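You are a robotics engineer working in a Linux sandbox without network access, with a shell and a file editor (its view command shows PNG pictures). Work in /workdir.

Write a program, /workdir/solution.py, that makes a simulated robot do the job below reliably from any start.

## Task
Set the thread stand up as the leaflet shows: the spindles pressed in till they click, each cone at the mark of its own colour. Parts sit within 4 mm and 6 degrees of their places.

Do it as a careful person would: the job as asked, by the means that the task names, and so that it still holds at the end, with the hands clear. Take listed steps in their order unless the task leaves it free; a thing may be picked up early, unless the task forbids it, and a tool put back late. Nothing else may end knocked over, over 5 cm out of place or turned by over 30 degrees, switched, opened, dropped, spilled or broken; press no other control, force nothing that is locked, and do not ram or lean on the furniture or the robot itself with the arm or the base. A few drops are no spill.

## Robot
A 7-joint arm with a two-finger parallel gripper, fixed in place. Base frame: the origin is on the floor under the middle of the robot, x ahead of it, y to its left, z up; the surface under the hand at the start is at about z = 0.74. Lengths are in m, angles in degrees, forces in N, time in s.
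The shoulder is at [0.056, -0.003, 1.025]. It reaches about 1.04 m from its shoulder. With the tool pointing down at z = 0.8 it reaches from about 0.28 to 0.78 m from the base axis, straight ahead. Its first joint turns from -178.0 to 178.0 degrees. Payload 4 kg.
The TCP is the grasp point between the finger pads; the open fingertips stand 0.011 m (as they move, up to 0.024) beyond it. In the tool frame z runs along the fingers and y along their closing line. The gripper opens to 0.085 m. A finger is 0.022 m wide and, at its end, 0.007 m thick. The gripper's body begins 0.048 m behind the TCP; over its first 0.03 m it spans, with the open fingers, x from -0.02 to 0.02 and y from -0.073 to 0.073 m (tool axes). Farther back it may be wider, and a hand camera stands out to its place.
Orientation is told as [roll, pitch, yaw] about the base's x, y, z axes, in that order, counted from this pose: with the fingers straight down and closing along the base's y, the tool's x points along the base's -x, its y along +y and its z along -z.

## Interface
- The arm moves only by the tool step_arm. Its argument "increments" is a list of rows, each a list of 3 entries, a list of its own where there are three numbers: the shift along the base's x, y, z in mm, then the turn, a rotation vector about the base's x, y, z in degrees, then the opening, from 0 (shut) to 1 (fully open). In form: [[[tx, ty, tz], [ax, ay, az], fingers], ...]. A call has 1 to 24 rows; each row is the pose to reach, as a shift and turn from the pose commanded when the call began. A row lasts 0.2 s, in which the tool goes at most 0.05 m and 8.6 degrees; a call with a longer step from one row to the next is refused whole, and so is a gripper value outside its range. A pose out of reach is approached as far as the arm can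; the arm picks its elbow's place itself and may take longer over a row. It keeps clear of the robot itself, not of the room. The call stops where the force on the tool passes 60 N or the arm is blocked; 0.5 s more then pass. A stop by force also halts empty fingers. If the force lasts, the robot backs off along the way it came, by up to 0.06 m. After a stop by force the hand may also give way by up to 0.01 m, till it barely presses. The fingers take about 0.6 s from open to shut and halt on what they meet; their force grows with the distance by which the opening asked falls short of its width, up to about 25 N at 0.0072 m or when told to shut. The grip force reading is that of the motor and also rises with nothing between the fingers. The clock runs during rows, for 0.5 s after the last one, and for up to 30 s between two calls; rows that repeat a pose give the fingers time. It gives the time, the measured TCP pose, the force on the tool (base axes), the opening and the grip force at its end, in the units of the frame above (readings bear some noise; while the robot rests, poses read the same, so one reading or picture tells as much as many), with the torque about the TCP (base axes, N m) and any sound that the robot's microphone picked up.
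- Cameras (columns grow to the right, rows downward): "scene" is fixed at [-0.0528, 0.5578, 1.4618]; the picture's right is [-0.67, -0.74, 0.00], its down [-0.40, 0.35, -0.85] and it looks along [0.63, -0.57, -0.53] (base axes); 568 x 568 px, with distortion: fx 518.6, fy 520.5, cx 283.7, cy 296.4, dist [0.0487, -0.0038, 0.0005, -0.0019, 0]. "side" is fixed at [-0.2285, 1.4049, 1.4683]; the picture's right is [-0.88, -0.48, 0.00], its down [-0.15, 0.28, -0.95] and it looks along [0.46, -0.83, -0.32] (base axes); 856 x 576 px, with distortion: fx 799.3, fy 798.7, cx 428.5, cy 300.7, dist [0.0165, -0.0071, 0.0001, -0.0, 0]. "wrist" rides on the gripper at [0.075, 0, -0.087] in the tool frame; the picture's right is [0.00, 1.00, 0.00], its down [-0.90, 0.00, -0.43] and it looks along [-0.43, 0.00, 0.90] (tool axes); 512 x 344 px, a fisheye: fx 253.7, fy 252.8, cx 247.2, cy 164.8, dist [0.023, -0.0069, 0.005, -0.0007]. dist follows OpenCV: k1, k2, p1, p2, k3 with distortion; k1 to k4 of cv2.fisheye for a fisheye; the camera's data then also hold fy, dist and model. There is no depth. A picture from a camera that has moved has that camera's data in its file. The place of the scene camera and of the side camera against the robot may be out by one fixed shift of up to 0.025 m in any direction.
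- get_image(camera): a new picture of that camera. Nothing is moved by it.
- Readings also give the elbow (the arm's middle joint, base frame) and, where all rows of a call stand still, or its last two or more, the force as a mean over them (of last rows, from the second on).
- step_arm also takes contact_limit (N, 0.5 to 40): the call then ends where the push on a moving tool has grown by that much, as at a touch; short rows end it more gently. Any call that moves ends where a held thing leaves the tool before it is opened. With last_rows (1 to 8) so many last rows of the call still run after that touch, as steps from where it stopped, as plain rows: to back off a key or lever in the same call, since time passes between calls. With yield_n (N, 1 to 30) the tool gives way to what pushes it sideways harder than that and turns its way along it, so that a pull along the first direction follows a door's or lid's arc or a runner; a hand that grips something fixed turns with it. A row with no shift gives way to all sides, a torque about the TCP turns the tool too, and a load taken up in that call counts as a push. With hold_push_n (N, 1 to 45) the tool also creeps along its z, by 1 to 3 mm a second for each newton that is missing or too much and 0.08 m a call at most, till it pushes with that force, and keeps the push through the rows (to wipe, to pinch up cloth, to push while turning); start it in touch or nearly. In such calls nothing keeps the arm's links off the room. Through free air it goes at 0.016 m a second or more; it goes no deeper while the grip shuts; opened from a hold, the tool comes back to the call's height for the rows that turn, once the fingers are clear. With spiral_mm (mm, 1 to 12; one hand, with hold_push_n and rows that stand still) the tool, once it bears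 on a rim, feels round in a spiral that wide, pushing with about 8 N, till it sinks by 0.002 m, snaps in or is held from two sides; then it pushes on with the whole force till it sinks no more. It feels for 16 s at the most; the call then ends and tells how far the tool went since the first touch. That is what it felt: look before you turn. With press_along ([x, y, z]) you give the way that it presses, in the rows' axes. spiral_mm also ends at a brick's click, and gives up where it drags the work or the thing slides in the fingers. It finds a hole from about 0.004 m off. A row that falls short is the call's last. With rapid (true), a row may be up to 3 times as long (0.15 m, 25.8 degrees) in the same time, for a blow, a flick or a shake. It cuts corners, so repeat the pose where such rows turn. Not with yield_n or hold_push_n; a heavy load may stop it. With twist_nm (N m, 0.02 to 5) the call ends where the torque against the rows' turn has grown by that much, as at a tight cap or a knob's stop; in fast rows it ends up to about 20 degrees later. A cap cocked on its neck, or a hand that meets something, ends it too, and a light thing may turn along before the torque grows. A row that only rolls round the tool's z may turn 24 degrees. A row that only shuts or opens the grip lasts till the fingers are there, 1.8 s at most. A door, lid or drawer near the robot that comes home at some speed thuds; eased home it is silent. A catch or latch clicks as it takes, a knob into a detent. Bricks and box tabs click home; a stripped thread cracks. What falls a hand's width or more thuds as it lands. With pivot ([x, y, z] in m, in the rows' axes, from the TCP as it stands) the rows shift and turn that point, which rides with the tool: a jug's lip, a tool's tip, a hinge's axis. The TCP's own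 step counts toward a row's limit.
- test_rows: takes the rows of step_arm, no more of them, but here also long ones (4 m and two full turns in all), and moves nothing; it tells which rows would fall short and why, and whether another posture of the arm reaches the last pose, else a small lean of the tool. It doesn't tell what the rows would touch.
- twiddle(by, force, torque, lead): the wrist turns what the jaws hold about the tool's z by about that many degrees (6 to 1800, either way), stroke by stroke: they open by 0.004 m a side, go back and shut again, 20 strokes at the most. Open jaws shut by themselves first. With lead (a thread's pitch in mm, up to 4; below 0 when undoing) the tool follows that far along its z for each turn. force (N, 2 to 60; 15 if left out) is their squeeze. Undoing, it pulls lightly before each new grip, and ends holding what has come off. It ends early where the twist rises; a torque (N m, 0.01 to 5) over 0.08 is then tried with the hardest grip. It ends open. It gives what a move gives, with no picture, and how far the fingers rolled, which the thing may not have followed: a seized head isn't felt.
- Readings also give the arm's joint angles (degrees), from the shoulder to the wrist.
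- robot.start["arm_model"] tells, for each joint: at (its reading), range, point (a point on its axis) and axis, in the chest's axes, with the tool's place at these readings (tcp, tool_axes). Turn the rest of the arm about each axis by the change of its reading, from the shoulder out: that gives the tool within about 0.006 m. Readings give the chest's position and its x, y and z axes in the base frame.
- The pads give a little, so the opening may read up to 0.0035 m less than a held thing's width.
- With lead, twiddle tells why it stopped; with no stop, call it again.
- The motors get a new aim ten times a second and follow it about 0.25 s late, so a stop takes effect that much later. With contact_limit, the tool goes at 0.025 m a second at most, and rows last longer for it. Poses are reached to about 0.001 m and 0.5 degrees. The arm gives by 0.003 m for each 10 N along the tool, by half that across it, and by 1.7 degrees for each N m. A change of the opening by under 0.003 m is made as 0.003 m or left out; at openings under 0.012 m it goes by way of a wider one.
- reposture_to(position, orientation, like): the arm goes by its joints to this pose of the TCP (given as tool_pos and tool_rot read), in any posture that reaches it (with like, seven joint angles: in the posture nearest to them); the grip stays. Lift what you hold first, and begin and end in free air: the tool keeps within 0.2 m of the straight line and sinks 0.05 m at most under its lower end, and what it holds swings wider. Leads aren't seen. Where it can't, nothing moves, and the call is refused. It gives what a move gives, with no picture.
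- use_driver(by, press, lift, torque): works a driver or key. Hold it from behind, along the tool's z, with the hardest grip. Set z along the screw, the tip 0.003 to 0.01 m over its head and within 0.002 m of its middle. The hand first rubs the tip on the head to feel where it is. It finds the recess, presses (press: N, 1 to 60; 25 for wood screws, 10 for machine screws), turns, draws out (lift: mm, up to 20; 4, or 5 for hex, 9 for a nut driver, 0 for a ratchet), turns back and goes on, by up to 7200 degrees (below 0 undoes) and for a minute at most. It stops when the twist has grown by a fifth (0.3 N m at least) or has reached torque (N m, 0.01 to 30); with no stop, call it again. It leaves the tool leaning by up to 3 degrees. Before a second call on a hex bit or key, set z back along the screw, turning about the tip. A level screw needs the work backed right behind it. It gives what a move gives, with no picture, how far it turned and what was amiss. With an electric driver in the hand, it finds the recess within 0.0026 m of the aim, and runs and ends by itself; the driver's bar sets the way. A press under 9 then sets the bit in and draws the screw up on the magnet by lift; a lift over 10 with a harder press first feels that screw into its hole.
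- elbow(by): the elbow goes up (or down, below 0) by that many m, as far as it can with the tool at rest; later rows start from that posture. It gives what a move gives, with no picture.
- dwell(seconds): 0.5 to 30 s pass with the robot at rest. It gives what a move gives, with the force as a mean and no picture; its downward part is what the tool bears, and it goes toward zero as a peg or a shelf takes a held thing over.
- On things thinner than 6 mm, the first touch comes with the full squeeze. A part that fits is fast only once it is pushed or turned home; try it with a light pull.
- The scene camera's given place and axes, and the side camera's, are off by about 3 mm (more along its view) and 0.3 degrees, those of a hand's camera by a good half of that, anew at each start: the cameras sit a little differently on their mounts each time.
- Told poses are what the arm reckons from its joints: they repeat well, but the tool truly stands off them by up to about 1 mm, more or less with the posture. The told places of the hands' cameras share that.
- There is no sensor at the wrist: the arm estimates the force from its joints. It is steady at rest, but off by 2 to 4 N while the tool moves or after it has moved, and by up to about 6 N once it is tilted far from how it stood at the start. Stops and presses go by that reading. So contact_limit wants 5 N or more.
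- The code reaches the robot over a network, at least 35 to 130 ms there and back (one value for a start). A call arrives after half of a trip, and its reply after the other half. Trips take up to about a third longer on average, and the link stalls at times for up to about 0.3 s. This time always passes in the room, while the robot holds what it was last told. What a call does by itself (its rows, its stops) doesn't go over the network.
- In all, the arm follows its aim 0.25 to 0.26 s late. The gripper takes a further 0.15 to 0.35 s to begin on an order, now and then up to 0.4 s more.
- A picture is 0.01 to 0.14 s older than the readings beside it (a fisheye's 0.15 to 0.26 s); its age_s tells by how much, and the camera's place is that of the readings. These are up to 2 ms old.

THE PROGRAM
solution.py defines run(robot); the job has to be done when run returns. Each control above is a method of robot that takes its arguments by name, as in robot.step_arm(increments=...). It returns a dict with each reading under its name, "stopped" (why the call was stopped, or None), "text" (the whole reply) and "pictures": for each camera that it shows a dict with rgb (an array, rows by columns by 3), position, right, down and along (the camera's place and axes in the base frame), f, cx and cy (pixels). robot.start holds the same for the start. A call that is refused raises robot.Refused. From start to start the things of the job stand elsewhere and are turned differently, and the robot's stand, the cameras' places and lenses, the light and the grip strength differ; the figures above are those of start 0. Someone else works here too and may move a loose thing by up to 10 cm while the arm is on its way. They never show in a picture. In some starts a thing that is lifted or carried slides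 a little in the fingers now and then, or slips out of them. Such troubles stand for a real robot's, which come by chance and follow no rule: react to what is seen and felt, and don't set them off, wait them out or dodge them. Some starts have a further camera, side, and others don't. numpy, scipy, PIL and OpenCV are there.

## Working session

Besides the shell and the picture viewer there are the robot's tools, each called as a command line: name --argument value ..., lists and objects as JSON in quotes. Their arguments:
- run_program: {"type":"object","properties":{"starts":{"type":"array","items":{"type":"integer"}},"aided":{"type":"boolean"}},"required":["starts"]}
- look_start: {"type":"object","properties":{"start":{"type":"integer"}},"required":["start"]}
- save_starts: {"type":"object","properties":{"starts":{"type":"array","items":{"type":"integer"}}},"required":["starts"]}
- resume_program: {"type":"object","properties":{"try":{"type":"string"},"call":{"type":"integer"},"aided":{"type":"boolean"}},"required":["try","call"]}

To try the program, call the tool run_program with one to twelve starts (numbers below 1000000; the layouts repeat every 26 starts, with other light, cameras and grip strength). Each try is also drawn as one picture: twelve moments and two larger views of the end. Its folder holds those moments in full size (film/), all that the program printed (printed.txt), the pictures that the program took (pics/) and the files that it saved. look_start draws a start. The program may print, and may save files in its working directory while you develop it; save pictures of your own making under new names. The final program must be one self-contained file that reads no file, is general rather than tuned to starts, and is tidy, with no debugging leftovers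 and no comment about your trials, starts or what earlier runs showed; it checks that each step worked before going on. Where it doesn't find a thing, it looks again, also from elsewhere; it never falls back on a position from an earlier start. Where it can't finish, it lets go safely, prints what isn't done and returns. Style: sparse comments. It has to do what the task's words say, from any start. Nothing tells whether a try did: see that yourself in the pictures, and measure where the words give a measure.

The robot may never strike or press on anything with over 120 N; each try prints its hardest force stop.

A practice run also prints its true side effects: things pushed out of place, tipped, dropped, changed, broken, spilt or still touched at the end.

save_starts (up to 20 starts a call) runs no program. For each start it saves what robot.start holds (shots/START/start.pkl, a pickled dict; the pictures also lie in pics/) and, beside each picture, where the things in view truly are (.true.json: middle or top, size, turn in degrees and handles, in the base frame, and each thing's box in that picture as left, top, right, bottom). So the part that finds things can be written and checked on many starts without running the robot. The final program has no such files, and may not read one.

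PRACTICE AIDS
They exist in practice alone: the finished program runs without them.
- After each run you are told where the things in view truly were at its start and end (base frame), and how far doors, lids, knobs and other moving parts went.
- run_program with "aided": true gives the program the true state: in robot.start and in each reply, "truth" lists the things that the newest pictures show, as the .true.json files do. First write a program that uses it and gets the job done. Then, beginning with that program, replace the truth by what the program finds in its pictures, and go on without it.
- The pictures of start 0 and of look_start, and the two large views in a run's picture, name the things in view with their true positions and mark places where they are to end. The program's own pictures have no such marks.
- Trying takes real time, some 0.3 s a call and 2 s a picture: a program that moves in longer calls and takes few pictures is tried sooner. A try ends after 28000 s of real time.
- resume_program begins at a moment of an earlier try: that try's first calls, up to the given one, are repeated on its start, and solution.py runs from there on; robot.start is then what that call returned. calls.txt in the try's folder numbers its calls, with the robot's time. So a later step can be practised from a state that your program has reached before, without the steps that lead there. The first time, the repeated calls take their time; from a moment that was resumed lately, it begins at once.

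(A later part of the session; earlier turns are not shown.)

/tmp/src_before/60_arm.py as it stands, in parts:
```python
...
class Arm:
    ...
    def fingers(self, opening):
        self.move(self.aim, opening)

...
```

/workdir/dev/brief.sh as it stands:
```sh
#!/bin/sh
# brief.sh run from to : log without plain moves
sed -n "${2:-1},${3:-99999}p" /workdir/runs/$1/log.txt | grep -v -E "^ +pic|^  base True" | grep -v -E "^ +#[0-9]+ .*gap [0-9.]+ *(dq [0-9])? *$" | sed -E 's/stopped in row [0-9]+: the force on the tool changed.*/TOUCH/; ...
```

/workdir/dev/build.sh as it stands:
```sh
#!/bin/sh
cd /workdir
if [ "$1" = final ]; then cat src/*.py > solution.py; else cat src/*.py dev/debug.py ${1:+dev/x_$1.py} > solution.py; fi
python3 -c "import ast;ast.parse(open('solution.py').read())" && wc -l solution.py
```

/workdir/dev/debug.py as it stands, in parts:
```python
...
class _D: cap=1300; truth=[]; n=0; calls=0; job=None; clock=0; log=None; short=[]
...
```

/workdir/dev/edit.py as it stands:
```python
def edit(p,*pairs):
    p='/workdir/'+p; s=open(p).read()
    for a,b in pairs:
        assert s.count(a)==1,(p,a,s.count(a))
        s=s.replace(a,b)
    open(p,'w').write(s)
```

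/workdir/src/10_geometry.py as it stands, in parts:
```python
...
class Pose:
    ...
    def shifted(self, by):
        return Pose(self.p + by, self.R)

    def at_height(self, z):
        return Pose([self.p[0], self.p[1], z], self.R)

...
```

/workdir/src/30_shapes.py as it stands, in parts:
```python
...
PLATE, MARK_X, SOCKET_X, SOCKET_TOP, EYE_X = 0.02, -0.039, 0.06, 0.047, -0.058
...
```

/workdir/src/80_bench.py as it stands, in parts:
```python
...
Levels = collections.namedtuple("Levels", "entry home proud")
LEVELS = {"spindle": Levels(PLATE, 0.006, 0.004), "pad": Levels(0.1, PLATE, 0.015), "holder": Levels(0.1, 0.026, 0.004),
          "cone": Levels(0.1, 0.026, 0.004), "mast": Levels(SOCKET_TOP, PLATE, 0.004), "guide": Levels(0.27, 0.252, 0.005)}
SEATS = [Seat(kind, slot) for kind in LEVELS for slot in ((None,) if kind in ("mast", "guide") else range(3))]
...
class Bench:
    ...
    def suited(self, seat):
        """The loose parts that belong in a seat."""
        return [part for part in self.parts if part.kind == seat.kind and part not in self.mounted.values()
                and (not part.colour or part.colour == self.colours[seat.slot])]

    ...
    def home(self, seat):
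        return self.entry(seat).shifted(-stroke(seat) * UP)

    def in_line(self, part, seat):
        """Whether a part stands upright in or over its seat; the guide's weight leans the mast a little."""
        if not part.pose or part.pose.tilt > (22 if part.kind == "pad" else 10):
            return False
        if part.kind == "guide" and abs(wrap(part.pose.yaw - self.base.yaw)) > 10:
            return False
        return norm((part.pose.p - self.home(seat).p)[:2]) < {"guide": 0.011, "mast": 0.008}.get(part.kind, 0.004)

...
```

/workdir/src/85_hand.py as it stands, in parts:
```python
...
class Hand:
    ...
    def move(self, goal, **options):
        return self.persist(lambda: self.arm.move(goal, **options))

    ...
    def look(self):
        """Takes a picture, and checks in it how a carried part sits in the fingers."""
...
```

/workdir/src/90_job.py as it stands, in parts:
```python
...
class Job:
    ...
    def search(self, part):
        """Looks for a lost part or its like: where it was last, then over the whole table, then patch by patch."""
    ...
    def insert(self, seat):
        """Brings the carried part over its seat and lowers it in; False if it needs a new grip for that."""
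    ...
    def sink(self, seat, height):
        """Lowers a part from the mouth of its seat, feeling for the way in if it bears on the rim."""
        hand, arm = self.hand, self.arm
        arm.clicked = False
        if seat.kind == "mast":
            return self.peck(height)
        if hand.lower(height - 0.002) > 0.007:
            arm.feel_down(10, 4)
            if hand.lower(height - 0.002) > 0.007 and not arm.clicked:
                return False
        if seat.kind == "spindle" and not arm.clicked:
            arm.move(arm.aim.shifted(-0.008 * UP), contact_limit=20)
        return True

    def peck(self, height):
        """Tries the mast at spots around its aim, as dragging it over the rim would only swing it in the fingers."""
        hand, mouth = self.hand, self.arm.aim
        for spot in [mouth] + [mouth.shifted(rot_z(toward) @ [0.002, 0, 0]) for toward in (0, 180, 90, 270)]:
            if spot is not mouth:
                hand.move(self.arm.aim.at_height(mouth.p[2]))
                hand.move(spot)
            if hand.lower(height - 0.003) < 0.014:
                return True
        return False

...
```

run_program --starts '[2,3,4,5,22,23,24,25]' --aided true

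```text
start 2: the program ran to its end; ended at 631 s after 419 calls; force stops 0; side effects: none; picture: runs/018_start2/film.png
truly, at the start (base frame, m): guide mast middle [0.646, -0.39, 0.871], turned -81.0 degrees; thread guide middle [0.568, -0.463, 0.758], turned -81.0 degrees; felt pad middle [0.547, 0.32, 0.758], turned -102.0 degrees; cone holder middle [0.594, 0.433, 0.762], turned -147.0 degrees; teal thread cone middle [0.716, 0.202, 0.8], turned -102.0 degrees; felt pad middle [0.53, 0.241, 0.758], turned -102.0 degrees; cone holder middle [0.531, 0.439, 0.762], turned 170.0 degrees; pink thread cone middle [0.699, 0.124, 0.8], turned -102.0 degrees; felt pad middle [0.514, 0.163, 0.758], turned -102.0 degrees; cone holder middle [0.562, 0.165, 0.768], turned -98.0 degrees; yellow thread cone middle [0.764, 0.265, 0.8], turned 116.0 degrees; spool spindle middle [0.486, -0.406, 0.793], turned -81.0 degrees; spool spindle middle [0.497, -0.475, 0.793], turned -81.0 degrees; spool spindle middle [0.509, -0.544, 0.793], turned -81.0 degrees; pink napkin middle [0.355, 0.631, 0.76], its own corners [[0.352, 0.619, 0.74], [0.341, 0.578, 0.741], [0.415, 0.574, 0.741], [0.378, 0.706, 0.741]], 20% lying open
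truly, at the end (base frame, m): guide mast middle [0.671, -0.1, 0.885], turned -90.0 degrees; thread guide middle [0.64, -0.1, 1.003], turned -90.0 degrees; felt pad middle [0.614, 0.0, 0.763], turned -133.0 degrees; cone holder middle [0.614, -0.1, 0.788], turned -147.0 degrees; teal thread cone middle [0.614, 0.0, 0.82], turned -98.0 degrees; felt pad middle [0.614, -0.1, 0.763], turned -172.0 degrees; cone holder middle [0.614, 0.0, 0.788], turned 124.0 degrees; pink thread cone middle [0.614, -0.1, 0.82], turned -132.0 degrees; felt pad middle [0.613, -0.2, 0.763], turned -122.0 degrees; cone holder middle [0.615, -0.2, 0.788], turned -129.0 degrees; yellow thread cone middle [0.614, -0.201, 0.82], turned 76.0 degrees; spool spindle middle [0.614, 0.0, 0.793], turned -30.0 degrees; spool spindle middle [0.614, -0.1, 0.793], turned -51.0 degrees; spool spindle middle [0.614, -0.2, 0.793], turned -41.0 degrees; thread stand base middle [0.628, -0.1, 0.763], turned -90.0 degrees
The thread stand is set up.
t 631.0 pics 133 cpu 130 {}

start 3: the program ran to its end; ended at 740 s after 459 calls; force stops 0; side effects: none; picture: runs/018_start3/film.png
truly, at the start (base frame, m): guide mast middle [0.664, -0.391, 0.871], turned -82.0 degrees; thread guide middle [0.585, -0.464, 0.758], turned -82.0 degrees; felt pad middle [0.547, 0.319, 0.758], turned -102.0 degrees; cone holder middle [0.664, 0.4, 0.762], turned -88.0 degrees; teal thread cone middle [0.716, 0.202, 0.8], turned -102.0 degrees; felt pad middle [0.53, 0.241, 0.758], turned -102.0 degrees; cone holder middle [0.601, 0.25, 0.768], turned -14.0 degrees; pink thread cone middle [0.617, 0.162, 0.8], turned -16.0 degrees; felt pad middle [0.514, 0.163, 0.758], turned -102.0 degrees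; cone holder middle [0.513, 0.082, 0.762], turned 153.0 degrees; yellow thread cone middle [0.739, 0.275, 0.8], turned 128.0 degrees; spool spindle middle [0.504, -0.405, 0.793], turned -82.0 degrees; spool spindle middle [0.514, -0.474, 0.793], turned -82.0 degrees; spool spindle middle [0.524, -0.543, 0.793], turned -82.0 degrees; cone tray middle [0.633, 0.219, 0.752], turned -102.0 degrees; thread stand base middle [0.628, -0.1, 0.763], turned -90.0 degrees
truly, at the end (base frame, m): guide mast middle [0.671, -0.1, 0.885], turned -90.0 degrees; thread guide middle [0.64, -0.1, 1.003], turned -90.0 degrees; felt pad middle [0.613, 0.0, 0.763], turned -155.0 degrees; cone holder middle [0.614, 0.0, 0.788], turned -126.0 degrees; teal thread cone middle [0.614, 0.0, 0.82], turned -101.0 degrees; felt pad middle [0.614, -0.101, 0.763], turned -142.0 degrees; cone holder middle [0.614, -0.1, 0.788], turned -64.0 degrees; pink thread cone middle [0.614, -0.1, 0.82], turned -46.0 degrees; felt pad middle [0.613, -0.2, 0.763], turned -163.0 degrees; cone holder middle [0.614, -0.2, 0.788], turned 114.0 degrees; yellow thread cone middle [0.614, -0.2, 0.82], turned 87.0 degrees; spool spindle middle [0.614, 0.0, 0.793], turned -31.0 degrees; spool spindle middle [0.614, -0.1, 0.793], turned -51.0 degrees; spool spindle middle [0.614, -0.2, 0.793], turned -51.0 degrees; thread stand base middle [0.628, -0.1, 0.763], turned -90.0 degrees
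The thread stand is set up.
t 739.9 pics 150 cpu 182 {'press': 1}

start 4: the program ran to its end; ended at 627 s after 416 calls; force stops 0; side effects: none; picture: runs/018_start4/film.png
truly, at the start (base frame, m): guide mast middle [0.652, -0.271, 0.871], turned -87.0 degrees; thread guide middle [0.567, -0.335, 0.758], turned -87.0 degrees; felt pad middle [0.547, 0.419, 0.758], turned -102.0 degrees; cone holder middle [0.625, 0.386, 0.768], turned -120.0 degrees; teal thread cone middle [0.703, 0.28, 0.8], turned -105.0 degrees; felt pad middle [0.53, 0.341, 0.758], turned -102.0 degrees; cone holder middle [0.618, 0.467, 0.762], turned -87.0 degrees; pink thread cone middle [0.7, 0.223, 0.8], turned -102.0 degrees; felt pad middle [0.514, 0.263, 0.758], turned -102.0 degrees; cone holder middle [0.418, 0.209, 0.762], turned 68.0 degrees; yellow thread cone middle [0.733, 0.38, 0.8], turned -102.0 degrees; spool spindle middle [0.492, -0.269, 0.793], turned -87.0 degrees; spool spindle middle [0.495, -0.339, 0.793], turned -87.0 degrees; spool spindle middle [0.498, -0.409, 0.793], turned -87.0 degrees; thread stand base middle [0.628, 0.0, 0.763], turned -90.0 degrees
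truly, at the end (base frame, m): guide mast middle [0.672, -0.001, 0.885], turned 0.0 degrees; thread guide middle [0.64, -0.001, 1.003], turned -90.0 degrees; felt pad middle [0.614, 0.1, 0.763], turned -110.0 degrees; cone holder middle [0.614, -0.001, 0.788], turned -161.0 degrees; teal thread cone middle [0.615, 0.1, 0.82], turned -114.0 degrees; felt pad middle [0.615, -0.001, 0.763], turned -134.0 degrees; cone holder middle [0.615, 0.099, 0.788], turned -106.0 degrees; pink thread cone middle [0.614, -0.001, 0.82], turned -152.0 degrees; felt pad middle [0.614, -0.101, 0.763], turned -153.0 degrees; cone holder middle [0.615, -0.1, 0.788], turned -1.0 degrees; yellow thread cone middle [0.614, -0.1, 0.82], turned -142.0 degrees; spool spindle middle [0.614, 0.099, 0.793], turned -37.0 degrees; spool spindle middle [0.614, -0.001, 0.793], turned -48.0 degrees; spool spindle middle [0.614, -0.101, 0.793], turned -58.0 degrees; thread stand base middle [0.628, -0.001, 0.763], turned -90.0 degrees
The thread stand is set up.
t 627.4 pics 138 cpu 139 {'press': 1, 'spiral': 1}

start 5: the program ran to its end; ended at 601 s after 398 calls; force stops 0; side effects: none; picture: runs/018_start5/film.png
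truly, at the start (base frame, m): guide mast middle [0.677, -0.403, 0.871], turned -89.0 degrees; thread guide middle [0.59, -0.464, 0.758], turned -89.0 degrees; felt pad middle [0.547, 0.319, 0.758], turned -102.0 degrees; cone holder middle [0.637, 0.324, 0.768], turned -111.0 degrees; teal thread cone middle [0.61, 0.171, 0.8], turned 160.0 degrees; felt pad middle [0.53, 0.241, 0.758], turned -102.0 degrees; cone holder middle [0.608, 0.411, 0.762], turned -87.0 degrees; pink thread cone middle [0.705, 0.115, 0.8], turned -141.0 degrees; felt pad middle [0.514, 0.163, 0.758], turned -102.0 degrees; cone holder middle [0.502, 0.086, 0.762], turned 26.0 degrees; yellow thread cone middle [0.77, 0.26, 0.8], turned 34.0 degrees; spool spindle middle [0.517, -0.395, 0.793], turned -89.0 degrees; spool spindle middle [0.518, -0.465, 0.793], turned -89.0 degrees; spool spindle middle [0.519, -0.535, 0.793], turned -89.0 degrees; spindle tray middle [0.618, -0.464, 0.76], turned -89.0 degrees
truly, at the end (base frame, m): guide mast middle [0.671, -0.1, 0.885], turned -90.0 degrees; thread guide middle [0.64, -0.1, 1.003], turned -90.0 degrees; felt pad middle [0.614, -0.001, 0.763], turned -145.0 degrees; cone holder middle [0.614, -0.1, 0.788], turned -151.0 degrees; teal thread cone middle [0.614, 0.0, 0.82], turned 160.0 degrees; felt pad middle [0.613, -0.1, 0.763], turned -124.0 degrees; cone holder middle [0.614, 0.0, 0.788], turned -126.0 degrees; pink thread cone middle [0.614, -0.1, 0.82], turned -171.0 degrees; felt pad middle [0.614, -0.2, 0.763], turned -152.0 degrees; cone holder middle [0.615, -0.2, 0.788], turned -15.0 degrees; yellow thread cone middle [0.614, -0.2, 0.82], turned -6.0 degrees; spool spindle middle [0.614, 0.0, 0.793], turned -40.0 degrees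; spool spindle middle [0.614, -0.1, 0.793], turned -60.0 degrees; spool spindle middle [0.614, -0.2, 0.793], turned -60.0 degrees; thread stand base middle [0.628, -0.1, 0.763], turned -90.0 degrees
The thread stand is set up.
t 601.2 pics 133 cpu 125 {}

start 22: the program ran to its end; ended at 656 s after 454 calls; force stops 0; side effects: none; picture: runs/018_start22/film.png
truly, at the start (base frame, m): guide mast middle [0.658, -0.396, 0.871], turned -85.0 degrees; thread guide middle [0.576, -0.465, 0.758], turned -85.0 degrees; felt pad middle [0.547, 0.319, 0.758], turned -102.0 degrees; cone holder middle [0.576, 0.428, 0.762], turned 65.0 degrees; teal thread cone middle [0.716, 0.202, 0.8], turned -102.0 degrees; felt pad middle [0.53, 0.241, 0.758], turned -102.0 degrees; cone holder middle [0.634, 0.249, 0.768], turned 98.0 degrees; pink thread cone middle [0.699, 0.123, 0.8], turned -102.0 degrees; felt pad middle [0.514, 0.163, 0.758], turned -102.0 degrees; cone holder middle [0.47, 0.092, 0.762], turned -115.0 degrees; yellow thread cone middle [0.735, 0.274, 0.8], turned 143.0 degrees; spool spindle middle [0.498, -0.402, 0.793], turned -85.0 degrees; spool spindle middle [0.505, -0.471, 0.793], turned -85.0 degrees; spool spindle middle [0.512, -0.541, 0.793], turned -85.0 degrees; thread stand base middle [0.628, -0.1, 0.763], turned -90.0 degrees
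truly, at the end (base frame, m): guide mast middle [0.671, -0.1, 0.885], turned -90.0 degrees; thread guide middle [0.64, -0.1, 1.002], turned -90.0 degrees; felt pad middle [0.614, 0.0, 0.763], turned -144.0 degrees; cone holder middle [0.615, -0.1, 0.788], turned -8.0 degrees; teal thread cone middle [0.615, 0.0, 0.82], turned -102.0 degrees; felt pad middle [0.614, -0.1, 0.763], turned -144.0 degrees; cone holder middle [0.615, -0.001, 0.788], turned 116.0 degrees; pink thread cone middle [0.614, -0.1, 0.82], turned -132.0 degrees; felt pad middle [0.614, -0.201, 0.763], turned -152.0 degrees; cone holder middle [0.614, -0.201, 0.788], turned -165.0 degrees; yellow thread cone middle [0.615, -0.201, 0.82], turned 103.0 degrees; spool spindle middle [0.614, 0.0, 0.793], turned -45.0 degrees; spool spindle middle [0.614, -0.1, 0.793], turned -54.0 degrees; spool spindle middle [0.614, -0.2, 0.793], turned -45.0 degrees; thread stand base middle [0.628, -0.1, 0.763], turned -90.0 degrees
Trying again: the holder slipped from the fingers.
Trying again: the holder slipped from the fingers.
The thread stand is set up.
t 655.6 pics 151 cpu 130 {'search': 2}

start 23: the program ran to its end; ended at 615 s after 404 calls; force stops 0; side effects: none; picture: runs/018_start23/film.png
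truly, at the start (base frame, m): guide mast middle [0.67, -0.41, 0.871], turned -78.0 degrees; thread guide middle [0.597, -0.487, 0.758], turned -78.0 degrees; felt pad middle [0.547, 0.269, 0.758], turned -102.0 degrees; cone holder middle [0.625, 0.239, 0.768], turned 157.0 degrees; teal thread cone middle [0.716, 0.152, 0.8], turned -102.0 degrees; felt pad middle [0.53, 0.191, 0.758], turned -102.0 degrees; cone holder middle [0.635, 0.373, 0.762], turned 31.0 degrees; pink thread cone middle [0.699, 0.073, 0.8], turned -102.0 degrees; felt pad middle [0.514, 0.113, 0.758], turned -102.0 degrees; cone holder middle [0.481, 0.058, 0.762], turned -50.0 degrees; yellow thread cone middle [0.752, 0.222, 0.8], turned -130.0 degrees; spool spindle middle [0.512, -0.434, 0.793], turned -78.0 degrees; spool spindle middle [0.526, -0.502, 0.793], turned -78.0 degrees; spool spindle middle [0.541, -0.571, 0.793], turned -78.0 degrees; cone tray middle [0.633, 0.169, 0.752], turned -102.0 degrees
truly, at the end (base frame, m): guide mast middle [0.671, -0.15, 0.885], turned -90.0 degrees; thread guide middle [0.64, -0.15, 1.003], turned -90.0 degrees; felt pad middle [0.613, -0.05, 0.763], turned -132.0 degrees; cone holder middle [0.614, -0.15, 0.788], turned 117.0 degrees; teal thread cone middle [0.614, -0.05, 0.82], turned -101.0 degrees; felt pad middle [0.613, -0.15, 0.763], turned -142.0 degrees; cone holder middle [0.614, -0.051, 0.788], turned -10.0 degrees; pink thread cone middle [0.614, -0.15, 0.82], turned -122.0 degrees; felt pad middle [0.614, -0.25, 0.763], turned -161.0 degrees; cone holder middle [0.614, -0.251, 0.788], turned -110.0 degrees; yellow thread cone middle [0.614, -0.251, 0.82], turned -170.0 degrees; spool spindle middle [0.614, -0.05, 0.793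], turned -38.0 degrees; spool spindle middle [0.614, -0.15, 0.793], turned -48.0 degrees; spool spindle middle [0.614, -0.25, 0.793], turned -58.0 degrees; thread stand base middle [0.628, -0.15, 0.763], turned -90.0 degrees
The thread stand is set up.
t 615.2 pics 134 cpu 131 {}

start 24: the program ran to its end; ended at 787 s after 513 calls; force stops 0; side effects: none; picture: runs/018_start24/film.png
truly, at the start (base frame, m): guide mast middle [0.664, -0.368, 0.871], turned -75.0 degrees; thread guide middle [0.594, -0.449, 0.758], turned -75.0 degrees; felt pad middle [0.547, 0.319, 0.758], turned -102.0 degrees; cone holder middle [0.635, 0.39, 0.762], turned -160.0 degrees; teal thread cone middle [0.716, 0.202, 0.8], turned -102.0 degrees; felt pad middle [0.53, 0.241, 0.758], turned -102.0 degrees; cone holder middle [0.565, 0.39, 0.762], turned -35.0 degrees; pink thread cone middle [0.699, 0.123, 0.8], turned -102.0 degrees; felt pad middle [0.514, 0.163, 0.758], turned -102.0 degrees; cone holder middle [0.492, -0.014, 0.762], turned 39.0 degrees; yellow thread cone middle [0.771, 0.264, 0.8], turned -104.0 degrees; spool spindle middle [0.507, -0.399, 0.793], turned -75.0 degrees; spool spindle middle [0.524, -0.467, 0.793], turned -75.0 degrees; spool spindle middle [0.542, -0.535, 0.793], turned -75.0 degrees; spindle tray middle [0.621, -0.441, 0.76], turned -75.0 degrees; thread stand base middle [0.628, -0.1, 0.763], turned -90.0 degrees
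truly, at the end (base frame, m): guide mast middle [0.671, -0.1, 0.885], turned -90.0 degrees; thread guide middle [0.64, -0.1, 1.003], turned -90.0 degrees; felt pad middle [0.614, -0.1, 0.763], turned -153.0 degrees; cone holder middle [0.614, -0.1, 0.788], turned -170.0 degrees; teal thread cone middle [0.613, -0.001, 0.82], turned -107.0 degrees; felt pad middle [0.613, -0.2, 0.763], turned -154.0 degrees; cone holder middle [0.613, 0.0, 0.788], turned -84.0 degrees; pink thread cone middle [0.615, -0.1, 0.82], turned -132.0 degrees; felt pad middle [0.614, 0.001, 0.763], turned 98.0 degrees; cone holder middle [0.614, -0.201, 0.788], turned -1.0 degrees; yellow thread cone middle [0.614, -0.201, 0.82], turned -144.0 degrees; spool spindle middle [0.614, -0.2, 0.793], turned -35.0 degrees; spool spindle middle [0.614, 0.0, 0.793], turned -36.0 degrees; spool spindle middle [0.614, -0.1, 0.793], turned -45.0 degrees; thread stand base middle [0.628, -0.1, 0.763], turned -90.0 degrees
Trying again: the spindle slipped from the fingers.
Trying again: the pad slipped from the fingers.
The thread stand is set up.
t 786.9 pics 159 cpu 153 {'search': 2, 'park': 1, 'press': 2}

start 25: the program ran to its end; ended at 762 s after 459 calls; force stops 0; side effects: none; picture: runs/018_start25/film.png
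truly, at the start (base frame, m): guide mast middle [0.668, -0.259, 0.871], turned -74.0 degrees; thread guide middle [0.599, -0.34, 0.758], turned -74.0 degrees; felt pad middle [0.547, 0.419, 0.758], turned -102.0 degrees; cone holder middle [0.673, 0.413, 0.768], turned 88.0 degrees; teal thread cone middle [0.716, 0.302, 0.8], turned -102.0 degrees; felt pad middle [0.53, 0.341, 0.758], turned -102.0 degrees; cone holder middle [0.61, 0.35, 0.768], turned -92.0 degrees; pink thread cone middle [0.7, 0.223, 0.8], turned -102.0 degrees; felt pad middle [0.514, 0.263, 0.758], turned -102.0 degrees; cone holder middle [0.563, 0.276, 0.768], turned -22.0 degrees; yellow thread cone middle [0.733, 0.38, 0.8], turned -102.0 degrees; spool spindle middle [0.511, -0.292, 0.793], turned -74.0 degrees; spool spindle middle [0.53, -0.36, 0.793], turned -74.0 degrees; spool spindle middle [0.55, -0.427, 0.793], turned -74.0 degrees
truly, at the end (base frame, m): guide mast middle [0.671, 0.0, 0.885], turned 0.0 degrees; thread guide middle [0.64, 0.0, 1.002], turned -90.0 degrees; felt pad middle [0.614, 0.1, 0.763], turned -151.0 degrees; cone holder middle [0.614, 0.0, 0.788], turned 97.0 degrees; teal thread cone middle [0.614, 0.101, 0.82], turned -112.0 degrees; felt pad middle [0.614, 0.0, 0.763], turned -62.0 degrees; cone holder middle [0.615, -0.101, 0.788], turned -42.0 degrees; pink thread cone middle [0.615, 0.0, 0.82], turned -112.0 degrees; felt pad middle [0.614, -0.1, 0.763], turned -124.0 degrees; cone holder middle [0.614, 0.1, 0.788], turned -21.0 degrees; yellow thread cone middle [0.614, -0.1, 0.82], turned -143.0 degrees; spool spindle middle [0.614, 0.1, 0.793], turned -24.0 degrees; spool spindle middle [0.614, 0.0, 0.793], turned -34.0 degrees; spool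 spindle middle [0.614, -0.1, 0.793], turned -45.0 degrees; thread stand base middle [0.628, 0.0, 0.763], turned -90.0 degrees
Trying again: the holder is not where it was seen.
The thread stand is set up.
t 762.1 pics 142 cpu 134 {'spiral': 3, 'search': 1}
```

```bash
cd /workdir && for s in 2 3 4 5 22 23 24 25; do echo "== $s: snaps $(grep -c "heard" runs/018_start$s/log.txt) $(grep -o "'heard': '[^']*'" runs/018_start$s/log.txt | sort | uniq -c | tr '\n' ' ') go-failed $(grep -c 'go failed' runs/018_start$s/log.txt) refused $(grep -c REFUSED runs/018_start$s/log.txt)"; grep -n -E "spiral_mm| press|SETBACK|sink False|thread False" runs/018_start$s/log.txt | cut -c1-60; done; grep -h "done Seat(kind='spindle'" runs/018_*/log.txt | cut -d')' -f2 | sort | uniq -c
```

```text
== 2: snaps 3       3 'heard': 'snap'  go-failed 0 refused 2
== 3: snaps 3       3 'heard': 'snap'  go-failed 0 refused 0
146: press
== 4: snaps 3       3 'heard': 'snap'  go-failed 0 refused 0
87: press
159:      #106 t206 step 611.7,-99.8,829.9 r -0,-15,10 F -0,
== 5: snaps 3       3 'heard': 'snap'  go-failed 0 refused 0
== 22: snaps 3       3 'heard': 'snap'  go-failed 0 refused 0
368:!! SETBACK the holder slipped from the fingers call 241
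401:!! SETBACK the holder slipped from the fingers call 265
== 23: snaps 3       3 'heard': 'snap'  go-failed 0 refused 0
== 24: snaps 4       3 'heard': 'snap'       1 'heard': 'thud'  go-failed 0 refused 3
71:!! SETBACK the spindle slipped from the fingers call 48
185: press
238: press
273:!! SETBACK the pad slipped from the fingers call 191
== 25: snaps 3       3 'heard': 'snap'  go-failed 0 refused 3
85:      #59 t158 step 614.6,99.6,828.0 r 0,-16,40 F 0,-3,2 
157:      #107 t220 step 614.0,-101.3,829.5 r 0,-16,10 F -1,
346:!! SETBACK the holder is not where it was seen call 234
660:      #438 t740 step 671.0,-0.1,1042.0 r -0,-15,-1 F 0,-
663: sink False short 18.4
      1  False clicked False
     24  True clicked True
```

```bash
cd /workdir && dev/brief.sh 018_start25 68 92; echo ...; dev/brief.sh 018_start25 335 360; echo ...; dev/brief.sh 018_start25 640 700; echo; dev/brief.sh 018_start4 70 100; dev/brief.sh 018_start22 358 410; grep -h REFUSED runs/018*/log.txt | cut -c1-220 | sort | uniq -c
```

```text
 track spindle proof 0.39 by 0.37,0.35,0.45 at 512.3,-293.1,793.2 tilt 0.2 ERR 1.3,-1.1,0.2 tt 0 
 load True sup 0.36 fm 1.3,0.2,-0.3 at 511.7,-293.0,845.1 tilt 0.6 ERR 0.7,-1.0,0.1 tt 0 foot 511.3,-292.8,798.1
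 load True sup 0.33 fm 1.3,-1.8,-0.2 at 616.6,98.7,832.4 tilt 0.7 ERR 1.6,-0.3,-0.6 tt 1 foot 617.0,98.3,785.4
 load True sup 0.41 fm 1.3,-0.5,-0.2 at 615.3,99.6,813.1 tilt 0.4 ERR 1.3,-0.4,0.1 tt 1 foot 615.0,99.7,766.1
 sink from entry 615.6,99.5,760.3
 #57 t154 step 615.3,99.7,840.2 r 0,-16,40 F -0,-2,2 gap 8.8 cl6  TOUCH
 #58 t155 step 615.6,99.9,840.3 r 0,-16,40 F -1,-2,2 gap 8.8 cl6  TOUCH
 #59 t158 step 614.6,99.6,828.0 r 0,-16,40 F 0,-3,2 gap 8.8 {'hold_push_n': 10, 'spiral_mm': 4, 'press_along': [0, 0, -1]} {'the tool went since the f
 #60 t159 step 614.6,99.6,828.0 r 0,-16,40 F -1,-3,5 gap 8.8 cl6   
 sink True short -0.5
 done Seat(kind='spindle', slot=2) True clicked True
== mount spindle ('spindle', 1) try 1 t 161.5 call 62
...
 track pad proof 0.68 by 0.75,0.66 at 615.2,98.8,762.5 tilt 0.2 ERR 1.2,-1.2,-0.5 tt 0 
 done Seat(kind='pad', slot=2) True clicked False
== mount holder ('holder', 0) try 1 t 420.2 call 229
 plan holder lean 15 h 0.028 at 565.2,275.4,768.7 tilt 0.2 ERR -73.8,-37.6,0.7 tt 0
 track holder proof 0.00 by 0.01,0.00 at 563.3,273.2,768.7 tilt 0.0 ERR -75.7,-39.8,0.7 tt 0 LOST
!! SETBACK the holder is not where it was seen call 234
== search holder call 235
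 detect holder at 640.7,312.7,769.0 tilt 0.2 ERR 1.7,-0.3,1.0 tt 0
== mount holder ('holder', 0) try 1 t 437.2 call 242
 plan holder lean 15 h 0.028 at 611.6,349.2,769.0 tilt 0.2 ERR 1.6,-0.8,1.0 tt 0
...
 track guide proof 0.53 by 0.63,0.54,0.42 at 598.9,-341.3,759.3 tilt 0.2 yaw 15.9 ERR -0.1,-1.3,1.3 tt 0 trueyaw 16.0 
 load True sup 0.67 fm 0.2,-0.4,-0.5 at 599.3,-341.1,808.7 tilt 0.5 yaw 16.0 ERR -0.7,-1.1,1.7 tt 0 trueyaw 16.0 foot 626.7,-333.2,796.8
 load True sup 0.67 fm 0.1,0.2,-0.7 at 646.1,0.0,1048.3 tilt 0.3 yaw -0.1 ERR -0.9,0.0,1.3 tt 1 trueyaw 0.0 foot 674.6,-0.0,1036.1
 load True sup 0.70 fm 0.3,-0.2,-0.5 at 646.1,-0.4,1028.8 tilt 0.3 yaw -0.0 ERR -0.9,-0.4,1.8 tt 0 trueyaw 0.0 foot 674.6,-0.3,1016.8
 sink from entry 675.0,-0.4,1011.2
 #436 t721 step 670.9,-0.3,1042.1 r -0,-15,0 F -1,-1,1 gap 23.9 cl6  TOUCH
 #437 t722 step 671.4,-0.1,1042.1 r -0,-15,0 F -1,-1,1 gap 23.9 cl6  TOUCH
 #438 t740 step 671.0,-0.1,1042.0 r -0,-15,-1 F 0,-1,8 gap 23.9 {'hold_push_n': 10, 'spiral_mm': 4, 'press_along': [0, 0, -1]} {'the tool went since t
 #439 t741 step 671.4,0.2,1042.0 r 0,-15,-0 F -0,-1,0 gap 23.9 cl6  TOUCH
 #440 t742 step 670.9,0.0,1042.0 r -0,-15,-0 F 0,-1,0 gap 23.9 cl6  TOUCH
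 sink False short 18.4
 load True sup 0.69 fm 0.2,-0.1,-0.4 at 646.5,0.4,1047.9 tilt 0.1 yaw 0.3 ERR -0.5,-0.6,1.9 tt 0 trueyaw 0.0 foot 675.0,0.5,1035.9
 load True sup 0.68 fm 0.1,-0.2,-0.5 at 645.8,-0.2,1028.7 tilt 0.1 yaw 0.3 ERR -1.2,-0.2,1.7 tt 0 trueyaw 0.0 foot 674.3,-0.1,1016.8
 sink from entry 674.6,-0.4,1011.1
 #447 t749 step 670.2,0.2,1024.1 r -0,-15,0 F -2,-1,3 gap 23.9 cl6   
 sink True short 0.7
 track guide proof 0.68 by 0.72,0.66 at 639.4,-0.3,1004.1 tilt 4.2 yaw 0.1 ERR -0.6,-0.3,2.1 tt 4 trueyaw 0.0 
 done Seat(kind='guide', slot=None) True clicked False
== inspect call 452
 track yellow cone proof 0.58 by 0.51,0.59,0.60 at 618.0,-99.4,816.5 tilt 0.7 ERR 4.0,0.6,-3.5 tt 0 
 track pink cone proof 0.53 by 0.40,0.56,0.56 at 618.2,1.7,817.0 tilt 0.6 ERR 3.2,1.7,-3.0 tt 0 
 track teal cone proof 0.55 by 0.51,0.60,0.54 at 616.3,102.7,817.7 tilt 0.4 ERR 2.3,1.7,-2.3 tt 0 
 track guide proof 0.52 by 0.51,0.59,0.51 at 640.5,0.4,1002.3 tilt 1.9 yaw 0.3 ERR 0.5,0.4,0.3 tt 4 trueyaw 0.0 
== let_go call 459

 load True sup 0.39 fm 0.2,1.0,-0.0 at 612.6,99.7,812.8 tilt 0.1 ERR -1.4,-0.3,0.8 tt 0 foot 612.6,99.8,765.8
 sink from entry 612.8,100.6,760.0
 #49 t135 step 612.2,99.5,830.1 r -0,-15,40 F -0,2,2 gap 9.0 cl6  TOUCH
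 #50 t136 step 612.6,99.6,829.8 r -0,-15,40 F -4,2,14 gap 9.0 cl20   
 sink True short 1.4
 track spindle proof 0.65 by 0.65,0.65 at 612.3,100.3,795.1 tilt 0.3 ERR -1.7,0.3,1.1 tt 0 
 press
 #60 t148 step 612.3,100.3,865.1 r 0,0,35 F -0,3,1 gap 0.0 cl6   
 #61 t151 step 614.3,100.4,863.7 r -0,-0,35 F -4,0,20 gap 0.0 {'hold_push_n': 20} {'heard': 'snap'}  
 done Seat(kind='spindle', slot=2) True clicked True
== mount spindle ('spindle', 1) try 1 t 153.4 call 63
 plan spindle lean 15 h 0.08 at 494.0,-338.1,792.2 tilt 0.1 ERR -1.0,-0.1,-0.8 tt 0
 track holder proof 0.82 by 0.90,0.83,0.71 at 633.6,247.8,768.4 tilt 0.1 ERR -0.4,-1.2,0.4 tt 0 
 load True sup 0.79 fm -0.1,-0.4,-0.1 at 633.9,247.3,819.1 tilt 0.1 ERR -1.1,-1.7,0.1 tt 0 foot 633.9,247.3,796.6
 #238 t386 step 630.9,245.0,904.1 r 0,-20,40 F -1,-1,-1 gap 0.0   stopped in row 4: the held thing left the tool; the commanded pose is  
 load False sup 0.79 fm -0.1,-0.4,-0.1 at 633.9,247.0,888.3 tilt 0.1 ERR -5.1,-2.0,120.3 tt 0 foot 633.9,247.0,865.8
!! SETBACK the holder slipped from the fingers call 241
== search holder call 242
 detect holder at 638.5,247.5,768.4 tilt 0.1 ERR -0.5,-1.5,0.4 tt 0
== mount holder ('holder', 1) try 1 t 398.0 call 249
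 plan holder lean 15 h 0.028 at 576.9,426.4,763.3 tilt 0.1 ERR 0.9,-1.6,1.3 tt 0
 track holder proof 0.75 by 0.76,0.74 at 576.6,428.1,760.6 tilt 0.5 ERR 0.6,0.1,-1.4 tt 0 
 #256 t408 step 574.5,425.0,778.8 r -0,-15,60 F -0,-1,1 gap 48.3 cl8   
 track holder proof 0.72 by 0.61,0.85,0.72 at 576.2,427.2,761.9 tilt 0.4 ERR 0.2,-0.8,-0.1 tt 0 
 load True sup 0.77 fm 0.7,0.1,-0.0 at 575.8,427.3,812.9 tilt 0.3 ERR -1.2,-1.7,-0.1 tt 0 foot 575.8,427.2,790.4
 #262 t417 repo 470.6,101.6,868.6 r 0,-15,34 F -1,-0,0 gap 0.0   the held thing left the tool; the commanded pose is now the measured o dq 24
 load False sup 0.77 fm 0.7,0.1,-0.0 at 471.2,104.2,851.2 tilt 0.7 ERR 7.2,-38.8,78.2 tt 0 foot 471.2,104.4,828.7
!! SETBACK the holder slipped from the fingers call 265
== search holder call 266
      8       REFUSED reposture_to it found no way there; nothing moved
```

```bash
cd /workdir && for r in runs/014_* runs/016_start1[16] runs/018_*; do echo "${r:6}: $(grep -E "track mast" $r/log.txt | tail -1 | sed -E 's/.* at //' | cut -c1-95) || $(awk '/== mount guide/{g=1} g&&/sink (True|False)/{printf "%s ",$2} g&&/spiral_mm/{printf "sp "} g&&/^ press/{printf "press "} g&&/sink from entry/{printf "%s ",$4}  g&&/done Seat/{h=1} /track guide/{if(g&&s){for(i=1;i<=NF;i++) if($i=="ERR") printf "e%s ",$(i+1)}} g&&/sink True/{s=1}' $r/log.txt)"; done
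```

```text
14_start10: 670.6,-100.4,883.8 tilt 0.2 yaw 2.2 ERR -0.4,-0.4,-1.2 truetilt 1 trueyaw 0.0  || 673.7,-100.3,1011.0 True e-1.4,-0.2,1.0 e-1.3,-0.2,0.3 
14_start12: 673.7,-99.9,881.7 tilt 0.1 yaw 1.2 ERR 2.7,0.1,-3.3 truetilt 1 trueyaw 0.0  || 674.2,-99.3,1010.0 True e-0.5,-0.1,1.0 e0.5,0.1,-1.1 
14_start17: 674.1,-99.1,885.1 tilt 0.3 yaw 0.9 ERR 3.1,0.9,0.1 truetilt 1 trueyaw 0.0  || 674.7,-98.4,1010.2 True e-0.6,1.9,0.4 e0.6,1.3,-0.5 
14_start18: 671.6,-151.9,888.2 tilt 0.0 yaw -1.1 ERR 0.6,-1.9,3.2 truetilt 1 trueyaw 0.0  || 674.1,-150.8,1010.5 True e-0.9,-0.2,0.4 e-1.0,-0.2,-0.1 e-0.7,-0.7,-0.3 
14_start32: 674.5,-100.4,884.5 tilt 0.1 yaw 0.2 ERR 3.5,-0.4,-0.5 truetilt 1 trueyaw 0.0  || 673.6,-100.7,1010.2 True e-0.3,0.0,0.0 e-0.9,-0.7,-0.8 
14_start34: 671.3,-150.1,889.2 tilt 0.1 yaw -1.2 ERR 0.3,-0.1,4.2 truetilt 1 trueyaw 0.0  || 675.2,-150.2,1010.1 True e0.1,0.4,0.7 e0.4,-0.2,-0.2 e0.4,-0.1,-0.3 
14_start40: 676.5,1.3,883.6 tilt 0.3 yaw 94.3 ERR 5.5,1.3,-1.4 truetilt 1 trueyaw 90.0  || 674.8,0.5,1011.0 True e-0.1,1.1,0.8 e0.9,0.7,-0.7 
14_start7: 677.1,-99.5,888.0 tilt 0.1 yaw -2.1 ERR 6.1,0.5,3.0 truetilt 1 trueyaw 0.0  || 674.9,-99.9,1010.9 True e-0.3,0.2,0.8 e-0.3,0.2,-0.0 e0.8,0.2,-0.3 
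16_start11: 659.1,-60.8,884.5 tilt 0.1 yaw 16.1 ERR 0.1,-0.8,-0.5 truetilt 0 trueyaw 16.0  || 658.2,-60.9,1010.7 True e-1.5,-1.5,0.5 e-0.5,-1.2,-1.0 
16_start16: 672.0,-49.1,885.5 tilt 0.1 yaw -1.3 ERR -2.0,0.9,0.5 truetilt 0 trueyaw 0.0  || 672.7,-48.6,1010.6 True e-2.4,1.0,1.0 e-2.0,1.2,-0.2 
18_start2: 673.3,-99.8,884.5 tilt 0.2 yaw -0.8 ERR -0.7,0.2,-0.5 truetilt 0 trueyaw 0.0  || 672.9,-100.0,1010.0 True e-1.3,0.3,0.3 e-1.1,-0.3,-0.7 
18_start22: 673.8,-101.3,883.0 tilt 0.2 yaw -0.4 ERR -0.2,-1.3,-2.0 truetilt 0 trueyaw 0.0  || 673.4,-101.3,1009.9 True e-2.0,-0.9,1.0 e-1.3,-1.8,-0.3 
18_start23: 673.4,-149.6,884.9 tilt 0.1 yaw -0.0 ERR -0.6,0.4,-0.1 truetilt 0 trueyaw -1.0  || 672.6,-149.7,1011.3 True e-1.6,0.5,0.8 e-1.7,0.6,0.0 
18_start24: 673.3,-100.6,884.4 tilt 0.1 yaw -2.0 ERR -0.7,-0.6,-0.6 truetilt 0 trueyaw 0.0  || 674.0,-101.0,1009.5 True e-0.7,-0.1,-0.8 e-0.2,-0.8,-1.4 
18_start25: 674.5,-0.2,883.6 tilt 0.4 yaw 88.1 ERR 0.5,-0.2,-1.4 truetilt 0 trueyaw 90.0  || 675.0,-0.4,1011.2 sp False 674.6,-0.4,1011.1 True e-0.6,-0.3,2.1 e0.5,0.4,0.3 
18_start3: 674.3,-99.7,885.8 tilt 0.3 yaw -1.0 ERR 0.3,0.3,0.8 truetilt 0 trueyaw -1.0  || 673.3,-99.3,1011.7 True e-1.0,0.8,1.9 e-1.6,0.2,-0.9 
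18_start4: 674.2,1.0,883.3 tilt 0.3 yaw 89.2 ERR 0.2,2.0,-1.7 truetilt 0 trueyaw 90.0  || 673.8,0.3,1010.3 True e-1.4,1.3,0.8 e-1.0,0.9,-0.4 
18_start5: 673.9,-99.5,886.0 tilt 0.1 yaw -2.4 ERR -0.1,0.5,1.0 truetilt 0 trueyaw 0.0  || 675.0,-99.9,1010.2 True e0.2,0.4,0.1 e0.9,-0.1,-0.9 
```

```bash
cd /workdir && python3 - <<'E'
import sys; sys.path.insert(0,'dev')
from edit import edit
edit('src/80_bench.py',
('''"holder": Levels(0.1, 0.026, 0.004),
          "cone": Levels(0.1, 0.026, 0.004), "mast": Levels(SOCKET_TOP, PLATE, 0.004)''','''"holder": Levels(0.1, 0.026, 0.006),
          "cone": Levels(0.1, 0.026, 0.008), "mast": Levels(SOCKET_TOP, PLATE, 0.008)'''),
('''< {"guide": 0.011, "mast": 0.008}.get(part.kind, 0.004)''','''< (0.011 if part.kind == "guide" else 0.007)'''))
edit('src/90_job.py',
('''        if seat.kind == "mast":
            return self.peck(height)''','''        if seat.kind in ("mast", "guide"):
            return self.peck(height)'''),
('''"""Tries the mast at spots around its aim, as dragging it over the rim would only swing it in the fingers."""''','''"""Tries spots around the aim one by one, as the mast would only swing along with a rubbing search."""'''))
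E
cat dev/x_mast.py; grep -n -E "== mount (mast|guide)" runs/018_start*/log.txt; awk '/== mount mast/{g=1} g' runs/018_start5/log.txt | grep -E "^ +#|== " | cut -c1-90
```

```text
_mount=Job.mount
def _T(tag): _log('   TRUTH',tag,[(t['name'],t['centre'],t.get('tilt')) for t in _D.truth if t['name'] in('guide mast','thread guide')])
def _mnt(s,part,seat):
    _mount(s,part,seat); _T('mounted')
    if seat.kind in('mast','guide'):
        s.arm.clicked=False
        s.hand.press(part.pose@(part.shape.height*UP),(20,45)); _log('  PRESS clicked',s.arm.clicked); s.measure(part,seat); _T('pressed')
Job.mount=_mnt
_sink=Job.sink
def _snk(s,seat,h):
    r=_sink(s,seat,h)
    if seat.kind=='guide':
        a=s.arm.aim; s.arm.look(); _T('sunk')
        s.arm.move(a.shifted(.006*EX),contact_limit=8); s.arm.look(); _T('pushed'); s.arm.move(a,step=.003); s.arm.look(); _T('back')
    return r
Job.sink=_snk
_search=Job.search; _gb=Job.get_bearings
def _bear(s):
    Job.search=lambda s,p:None; _gb(s); Job.search=_search; B=s.bench; B.mounted={}
    for seat in SEATS[:12]:
        p=B.suited(seat)[0]; p.pose=B.home(seat); B.mounted[seat]=p
    B.racks=[r for r in B.racks if r[0] is RACKS['mast']]
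Job.get_bearings=_bear
_D.cap=900
runs/018_start2/log.txt:549:== mount mast ('mast', None) try 1 t 554.0 call 358
runs/018_start2/log.txt:589:== mount guide ('guide', None) try 1 t 583.8 call 384
runs/018_start22/log.txt:600:== mount mast ('mast', None) try 1 t 578.5 call 391
runs/018_start22/log.txt:644:== mount guide ('guide', None) try 1 t 608.0 call 419
runs/018_start23/log.txt:538:== mount mast ('mast', None) try 1 t 536.4 call 346
runs/018_start23/log.txt:576:== mount guide ('guide', None) try 1 t 563.8 call 370
runs/018_start24/log.txt:678:== mount mast ('mast', None) try 1 t 711.5 call 454
runs/018_start24/log.txt:716:== mount guide ('guide', None) try 1 t 739.5 call 478
runs/018_start25/log.txt:593:== mount mast ('mast', None) try 1 t 665.8 call 394
runs/018_start25/log.txt:629:== mount guide ('guide', None) try 1 t 692.3 call 416
runs/018_start3/log.txt:597:== mount mast ('mast', None) try 1 t 655.1 call 396
runs/018_start3/log.txt:635:== mount guide ('guide', None) try 1 t 685.6 call 420
runs/018_start4/log.txt:559:== mount mast ('mast', None) try 1 t 562.2 call 362
runs/018_start4/log.txt:595:== mount guide ('guide', None) try 1 t 587.6 call 384
runs/018_start5/log.txt:530:== mount mast ('mast', None) try 1 t 523.3 call 339
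runs/018_start5/log.txt:568:== mount guide ('guide', None) try 1 t 551.8 call 363
== mount mast ('mast', None) try 1 t 523.3 call 339
      #340 t525 step 605.2,-161.2,965.9 r -0,-16,10 F -0,1,-2 gap 35.9    
      #341 t528 repo 683.5,-365.2,1058.8 r 1,-25,-5 F -1,1,-2 gap 36.5    dq 1
      #343 t529 step 680.3,-405.3,1033.3 r 1,-25,-5 F -0,1,-2 gap 36.5    
      #345 t530 step 677.1,-403.0,1035.4 r -0,-25,-1 F 0,0,-3 gap 36.5    
      #346 t533 step 677.5,-403.0,977.2 r -0,-25,-1 F 1,0,-3 gap 35.9 {'contact_limit': 8}
      #348 t535 step 677.5,-403.0,977.4 r 0,-25,-1 F -1,1,-2 gap 12.0    
      #349 t536 step 677.7,-402.5,1034.5 r 0,-25,-1 F -1,1,-3 gap 12.0    
      #351 t539 repo 674.4,-100.2,1043.4 r -0,-25,-0 F -2,1,-3 gap 12.0    dq 2
      #353 t541 step 674.3,-99.9,1024.1 r 0,-25,-0 F 0,2,-2 gap 12.0    
      #355 t542 step 674.3,-100.0,1021.8 r 0,-25,-0 F -1,1,-3 gap 12.0    
      #356 t544 step 674.5,-100.1,991.2 r 0,-25,-0 F -0,1,1 gap 12.0 {'contact_limit': 6} 
      #357 t546 step 674.5,-100.0,991.2 r 0,-25,-0 F -0,1,-3 gap 35.9    
      #358 t548 step 674.2,-99.9,1047.1 r 0,-25,-0 F -1,1,-2 gap 35.9    
      #360 t550 repo 674.4,-99.9,1086.8 r 0,-25,-0 F -1,0,-1 gap 35.9    dq 1
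      #361 t551 step 674.3,-60.1,1087.4 r 0,-25,-0 F -1,1,-3 gap 35.9    
      #362 t552 step 673.8,-60.0,1072.6 r 0,-25,-0 F 1,1,0 gap 35.9    
== mount guide ('guide', None) try 1 t 551.8 call 363
      #364 t554 step 673.8,-60.1,1072.5 r 0,-25,-0 F 1,0,0 gap 44.1    
      #365 t555 repo 577.2,-50.6,1071.9 r 0,-25,-0 F -0,-0,-1 gap 44.1    dq 2
      #366 t558 repo 548.2,-199.5,956.1 r -5,-17,2 F -0,1,-2 gap 44.1    dq 2
      #367 t560 repo 472.7,-316.1,848.3 r 0,-15,1 F -0,-1,-2 gap 44.1    dq 1
      #368 t563 repo 614.9,-424.6,848.9 r 0,-15,1 F -1,0,-1 gap 44.1    dq 1
      #370 t564 step 615.0,-464.6,823.0 r 0,-15,1 F 0,-1,-0 gap 44.1    
      #372 t566 step 614.8,-463.1,827.8 r 0,-15,1 F -1,-0,-3 gap 44.1    
      #373 t569 step 614.3,-463.7,777.4 r 0,-15,0 F -0,1,-1 gap 44.1 {'contact_limit': 8} 
      #375 t571 step 614.2,-463.1,778.7 r 0,-15,1 F -1,2,-1 gap 23.9    
      #376 t572 step 614.6,-463.3,827.6 r 0,-15,1 F 0,1,-2 gap 23.9    
      #378 t576 repo 458.8,-333.5,828.0 r 0,-15,0 F -0,1,-2 gap 23.9    dq 1
      #379 t579 repo 573.4,-83.5,1065.9 r -0,-15,-0 F -1,0,-2 gap 23.9    dq 1
      #380 t581 repo 671.4,-100.0,1066.0 r -0,-15,0 F -0,1,-3 gap 23.9    dq 1
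      #382 t583 step 671.1,-99.7,1048.0 r -0,-15,0 F -1,-0,-2 gap 23.9    
      #384 t584 step 671.3,-99.9,1046.5 r -0,-15,0 F -1,-0,-0 gap 23.9    
      #385 t586 step 670.7,-99.8,1024.7 r -0,-15,0 F -1,1,2 gap 23.9 {'contact_limit': 6} 
      #386 t587 step 670.7,-99.7,1022.8 r -0,-15,0 F -1,-0,-2 gap 44.5    
      #387 t589 step 670.5,-100.7,1072.4 r -0,-15,0 F -0,1,-2 gap 44.5    
      #389 t590 step 670.6,-59.5,1097.2 r -0,-15,0 F -1,1,-1 gap 44.5    
== inspect call 390
      #391 t592 step 670.6,-59.8,1096.9 r -0,-15,0 F -1,1,-1 gap 85.1    
      #392 t595 repo 580.1,-94.1,1118.2 r -6,-24,7 F -0,1,-4 gap 85.1    dq 2
      #393 t598 repo 473.1,-156.4,1086.9 r 0,-35,-1 F -1,2,-2 gap 85.1    dq 8
      #395 t600 repo 475.6,-65.7,1086.8 r -0,-35,11 F -1,1,-2 gap 85.1    dq 7
      #397 t601 step 472.9,-111.2,1086.5 r -0,-35,5 F -1,3,-2 gap 85.1    
== let_go call 398
```

```bash
cd /workdir && cat > dev/x_gdrop.tpl <<'E'

_search=Job.search; _gb=Job.get_bearings; _SPOT=@SPOT@; _N=@N@
def _bear(s):
    a=s.arm; a.opening=0; p=np.array(_SPOT)
    a.move(a.aim.at_height(max(p[2],a.aim.p[2])));  a.move(a.aim.shifted((p-a.aim.p)*(1,0,0))); a.move(Pose(p,a.aim.R)); a.fingers(0.04); a.move(a.aim,rest=6); a.move(a.aim.at_height(1.08)); a.look()
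    print([(t['name'],t['centre'],t.get('tilt'),t.get('yaw')) for t in _D.truth if t['name'] in('guide mast','thread guide')])
    if @STOP@: raise KeyboardInterrupt
    Job.search=lambda s,p:None; _gb(s); Job.search=_search; B=s.bench; B.mounted={}
    for seat in SEATS[:_N]:
        p=B.suited(seat)[0]; p.pose=B.home(seat); B.mounted[seat]=p
    B.racks=[]
Job.get_bearings=_bear
_D.cap=1200
if @STOP@: traceback.format_exc=lambda:''
E
cat > dev/gd.sh <<'E'
#!/bin/sh
# gd.sh "x,y,z" N STOP
sed "s/@SPOT@/($1)/; s/@N@/$2/; s/@STOP@/$3/" /workdir/dev/x_gdrop.tpl > /workdir/dev/x_gdrop.py; /workdir/dev/build.sh gdrop
E
chmod +x dev/gd.sh; dev/gd.sh "0.60,-0.10,1.066" 13 0
```

```text
1814 solution.py
```

resume_program --try "018_start5" --call 379 --aided true

```text
start 5: the program ran to its end; ended at 647 s after 47 calls; force stops 0; side effects: none; picture: runs/019_start5/film.png
truly, at the start (base frame, m): guide mast middle [0.677, -0.403, 0.871], turned -89.0 degrees; thread guide middle [0.59, -0.464, 0.758], turned -89.0 degrees; felt pad middle [0.547, 0.319, 0.758], turned -102.0 degrees; cone holder middle [0.637, 0.324, 0.768], turned -111.0 degrees; teal thread cone middle [0.61, 0.171, 0.8], turned 160.0 degrees; felt pad middle [0.53, 0.241, 0.758], turned -102.0 degrees; cone holder middle [0.608, 0.411, 0.762], turned -87.0 degrees; pink thread cone middle [0.705, 0.115, 0.8], turned -141.0 degrees; felt pad middle [0.514, 0.163, 0.758], turned -102.0 degrees; cone holder middle [0.502, 0.086, 0.762], turned 26.0 degrees; yellow thread cone middle [0.77, 0.26, 0.8], turned 34.0 degrees; spool spindle middle [0.517, -0.395, 0.793], turned -89.0 degrees; spool spindle middle [0.518, -0.465, 0.793], turned -89.0 degrees; spool spindle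 middle [0.519, -0.535, 0.793], turned -89.0 degrees; spindle tray middle [0.618, -0.464, 0.76], turned -89.0 degrees
truly, at the end (base frame, m): guide mast middle [0.674, -0.1, 0.885], turned -90.0 degrees; thread guide middle [0.522, -0.088, 0.751], turned -91.0 degrees; felt pad middle [0.614, -0.001, 0.763], turned -145.0 degrees; cone holder middle [0.614, -0.1, 0.788], turned -151.0 degrees; teal thread cone middle [0.614, 0.0, 0.82], turned 160.0 degrees; felt pad middle [0.613, -0.1, 0.763], turned -124.0 degrees; cone holder middle [0.614, 0.0, 0.788], turned -126.0 degrees; pink thread cone middle [0.614, -0.1, 0.82], turned -171.0 degrees; felt pad middle [0.614, -0.2, 0.763], turned -152.0 degrees; cone holder middle [0.615, -0.2, 0.788], turned -15.0 degrees; yellow thread cone middle [0.615, -0.2, 0.82], turned -6.0 degrees; spool spindle middle [0.614, 0.0, 0.793], turned -40.0 degrees; spool spindle middle [0.614, -0.1, 0.793], turned -60.0 degrees; spool spindle middle [0.614, -0.2, 0.793], turned -60.0 degrees; cone tray middle [0.633, 0.219, 0.752], turned -102.0 degrees; yellow napkin middle [0.545, 0.588, 0.754], its own corners [[0.605, 0.679, 0.752], [0.556, 0.624, 0.741], [0.474, 0.478, 0.742], [0.518, 0.653, 0.741]], 29% lying open
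[('guide mast', [0.674, -0.1, 0.885], 0, -90.0), ('thread guide', [0.522, -0.088, 0.751], 171, -91.0)]
Giving up: the stand is nowhere to be seen.
Not done: spindle, spindle, spindle, pad, pad, pad, holder, holder, holder, cone, cone, cone, mast, guide.
t 646.8 pics 19 cpu 24 {}
```

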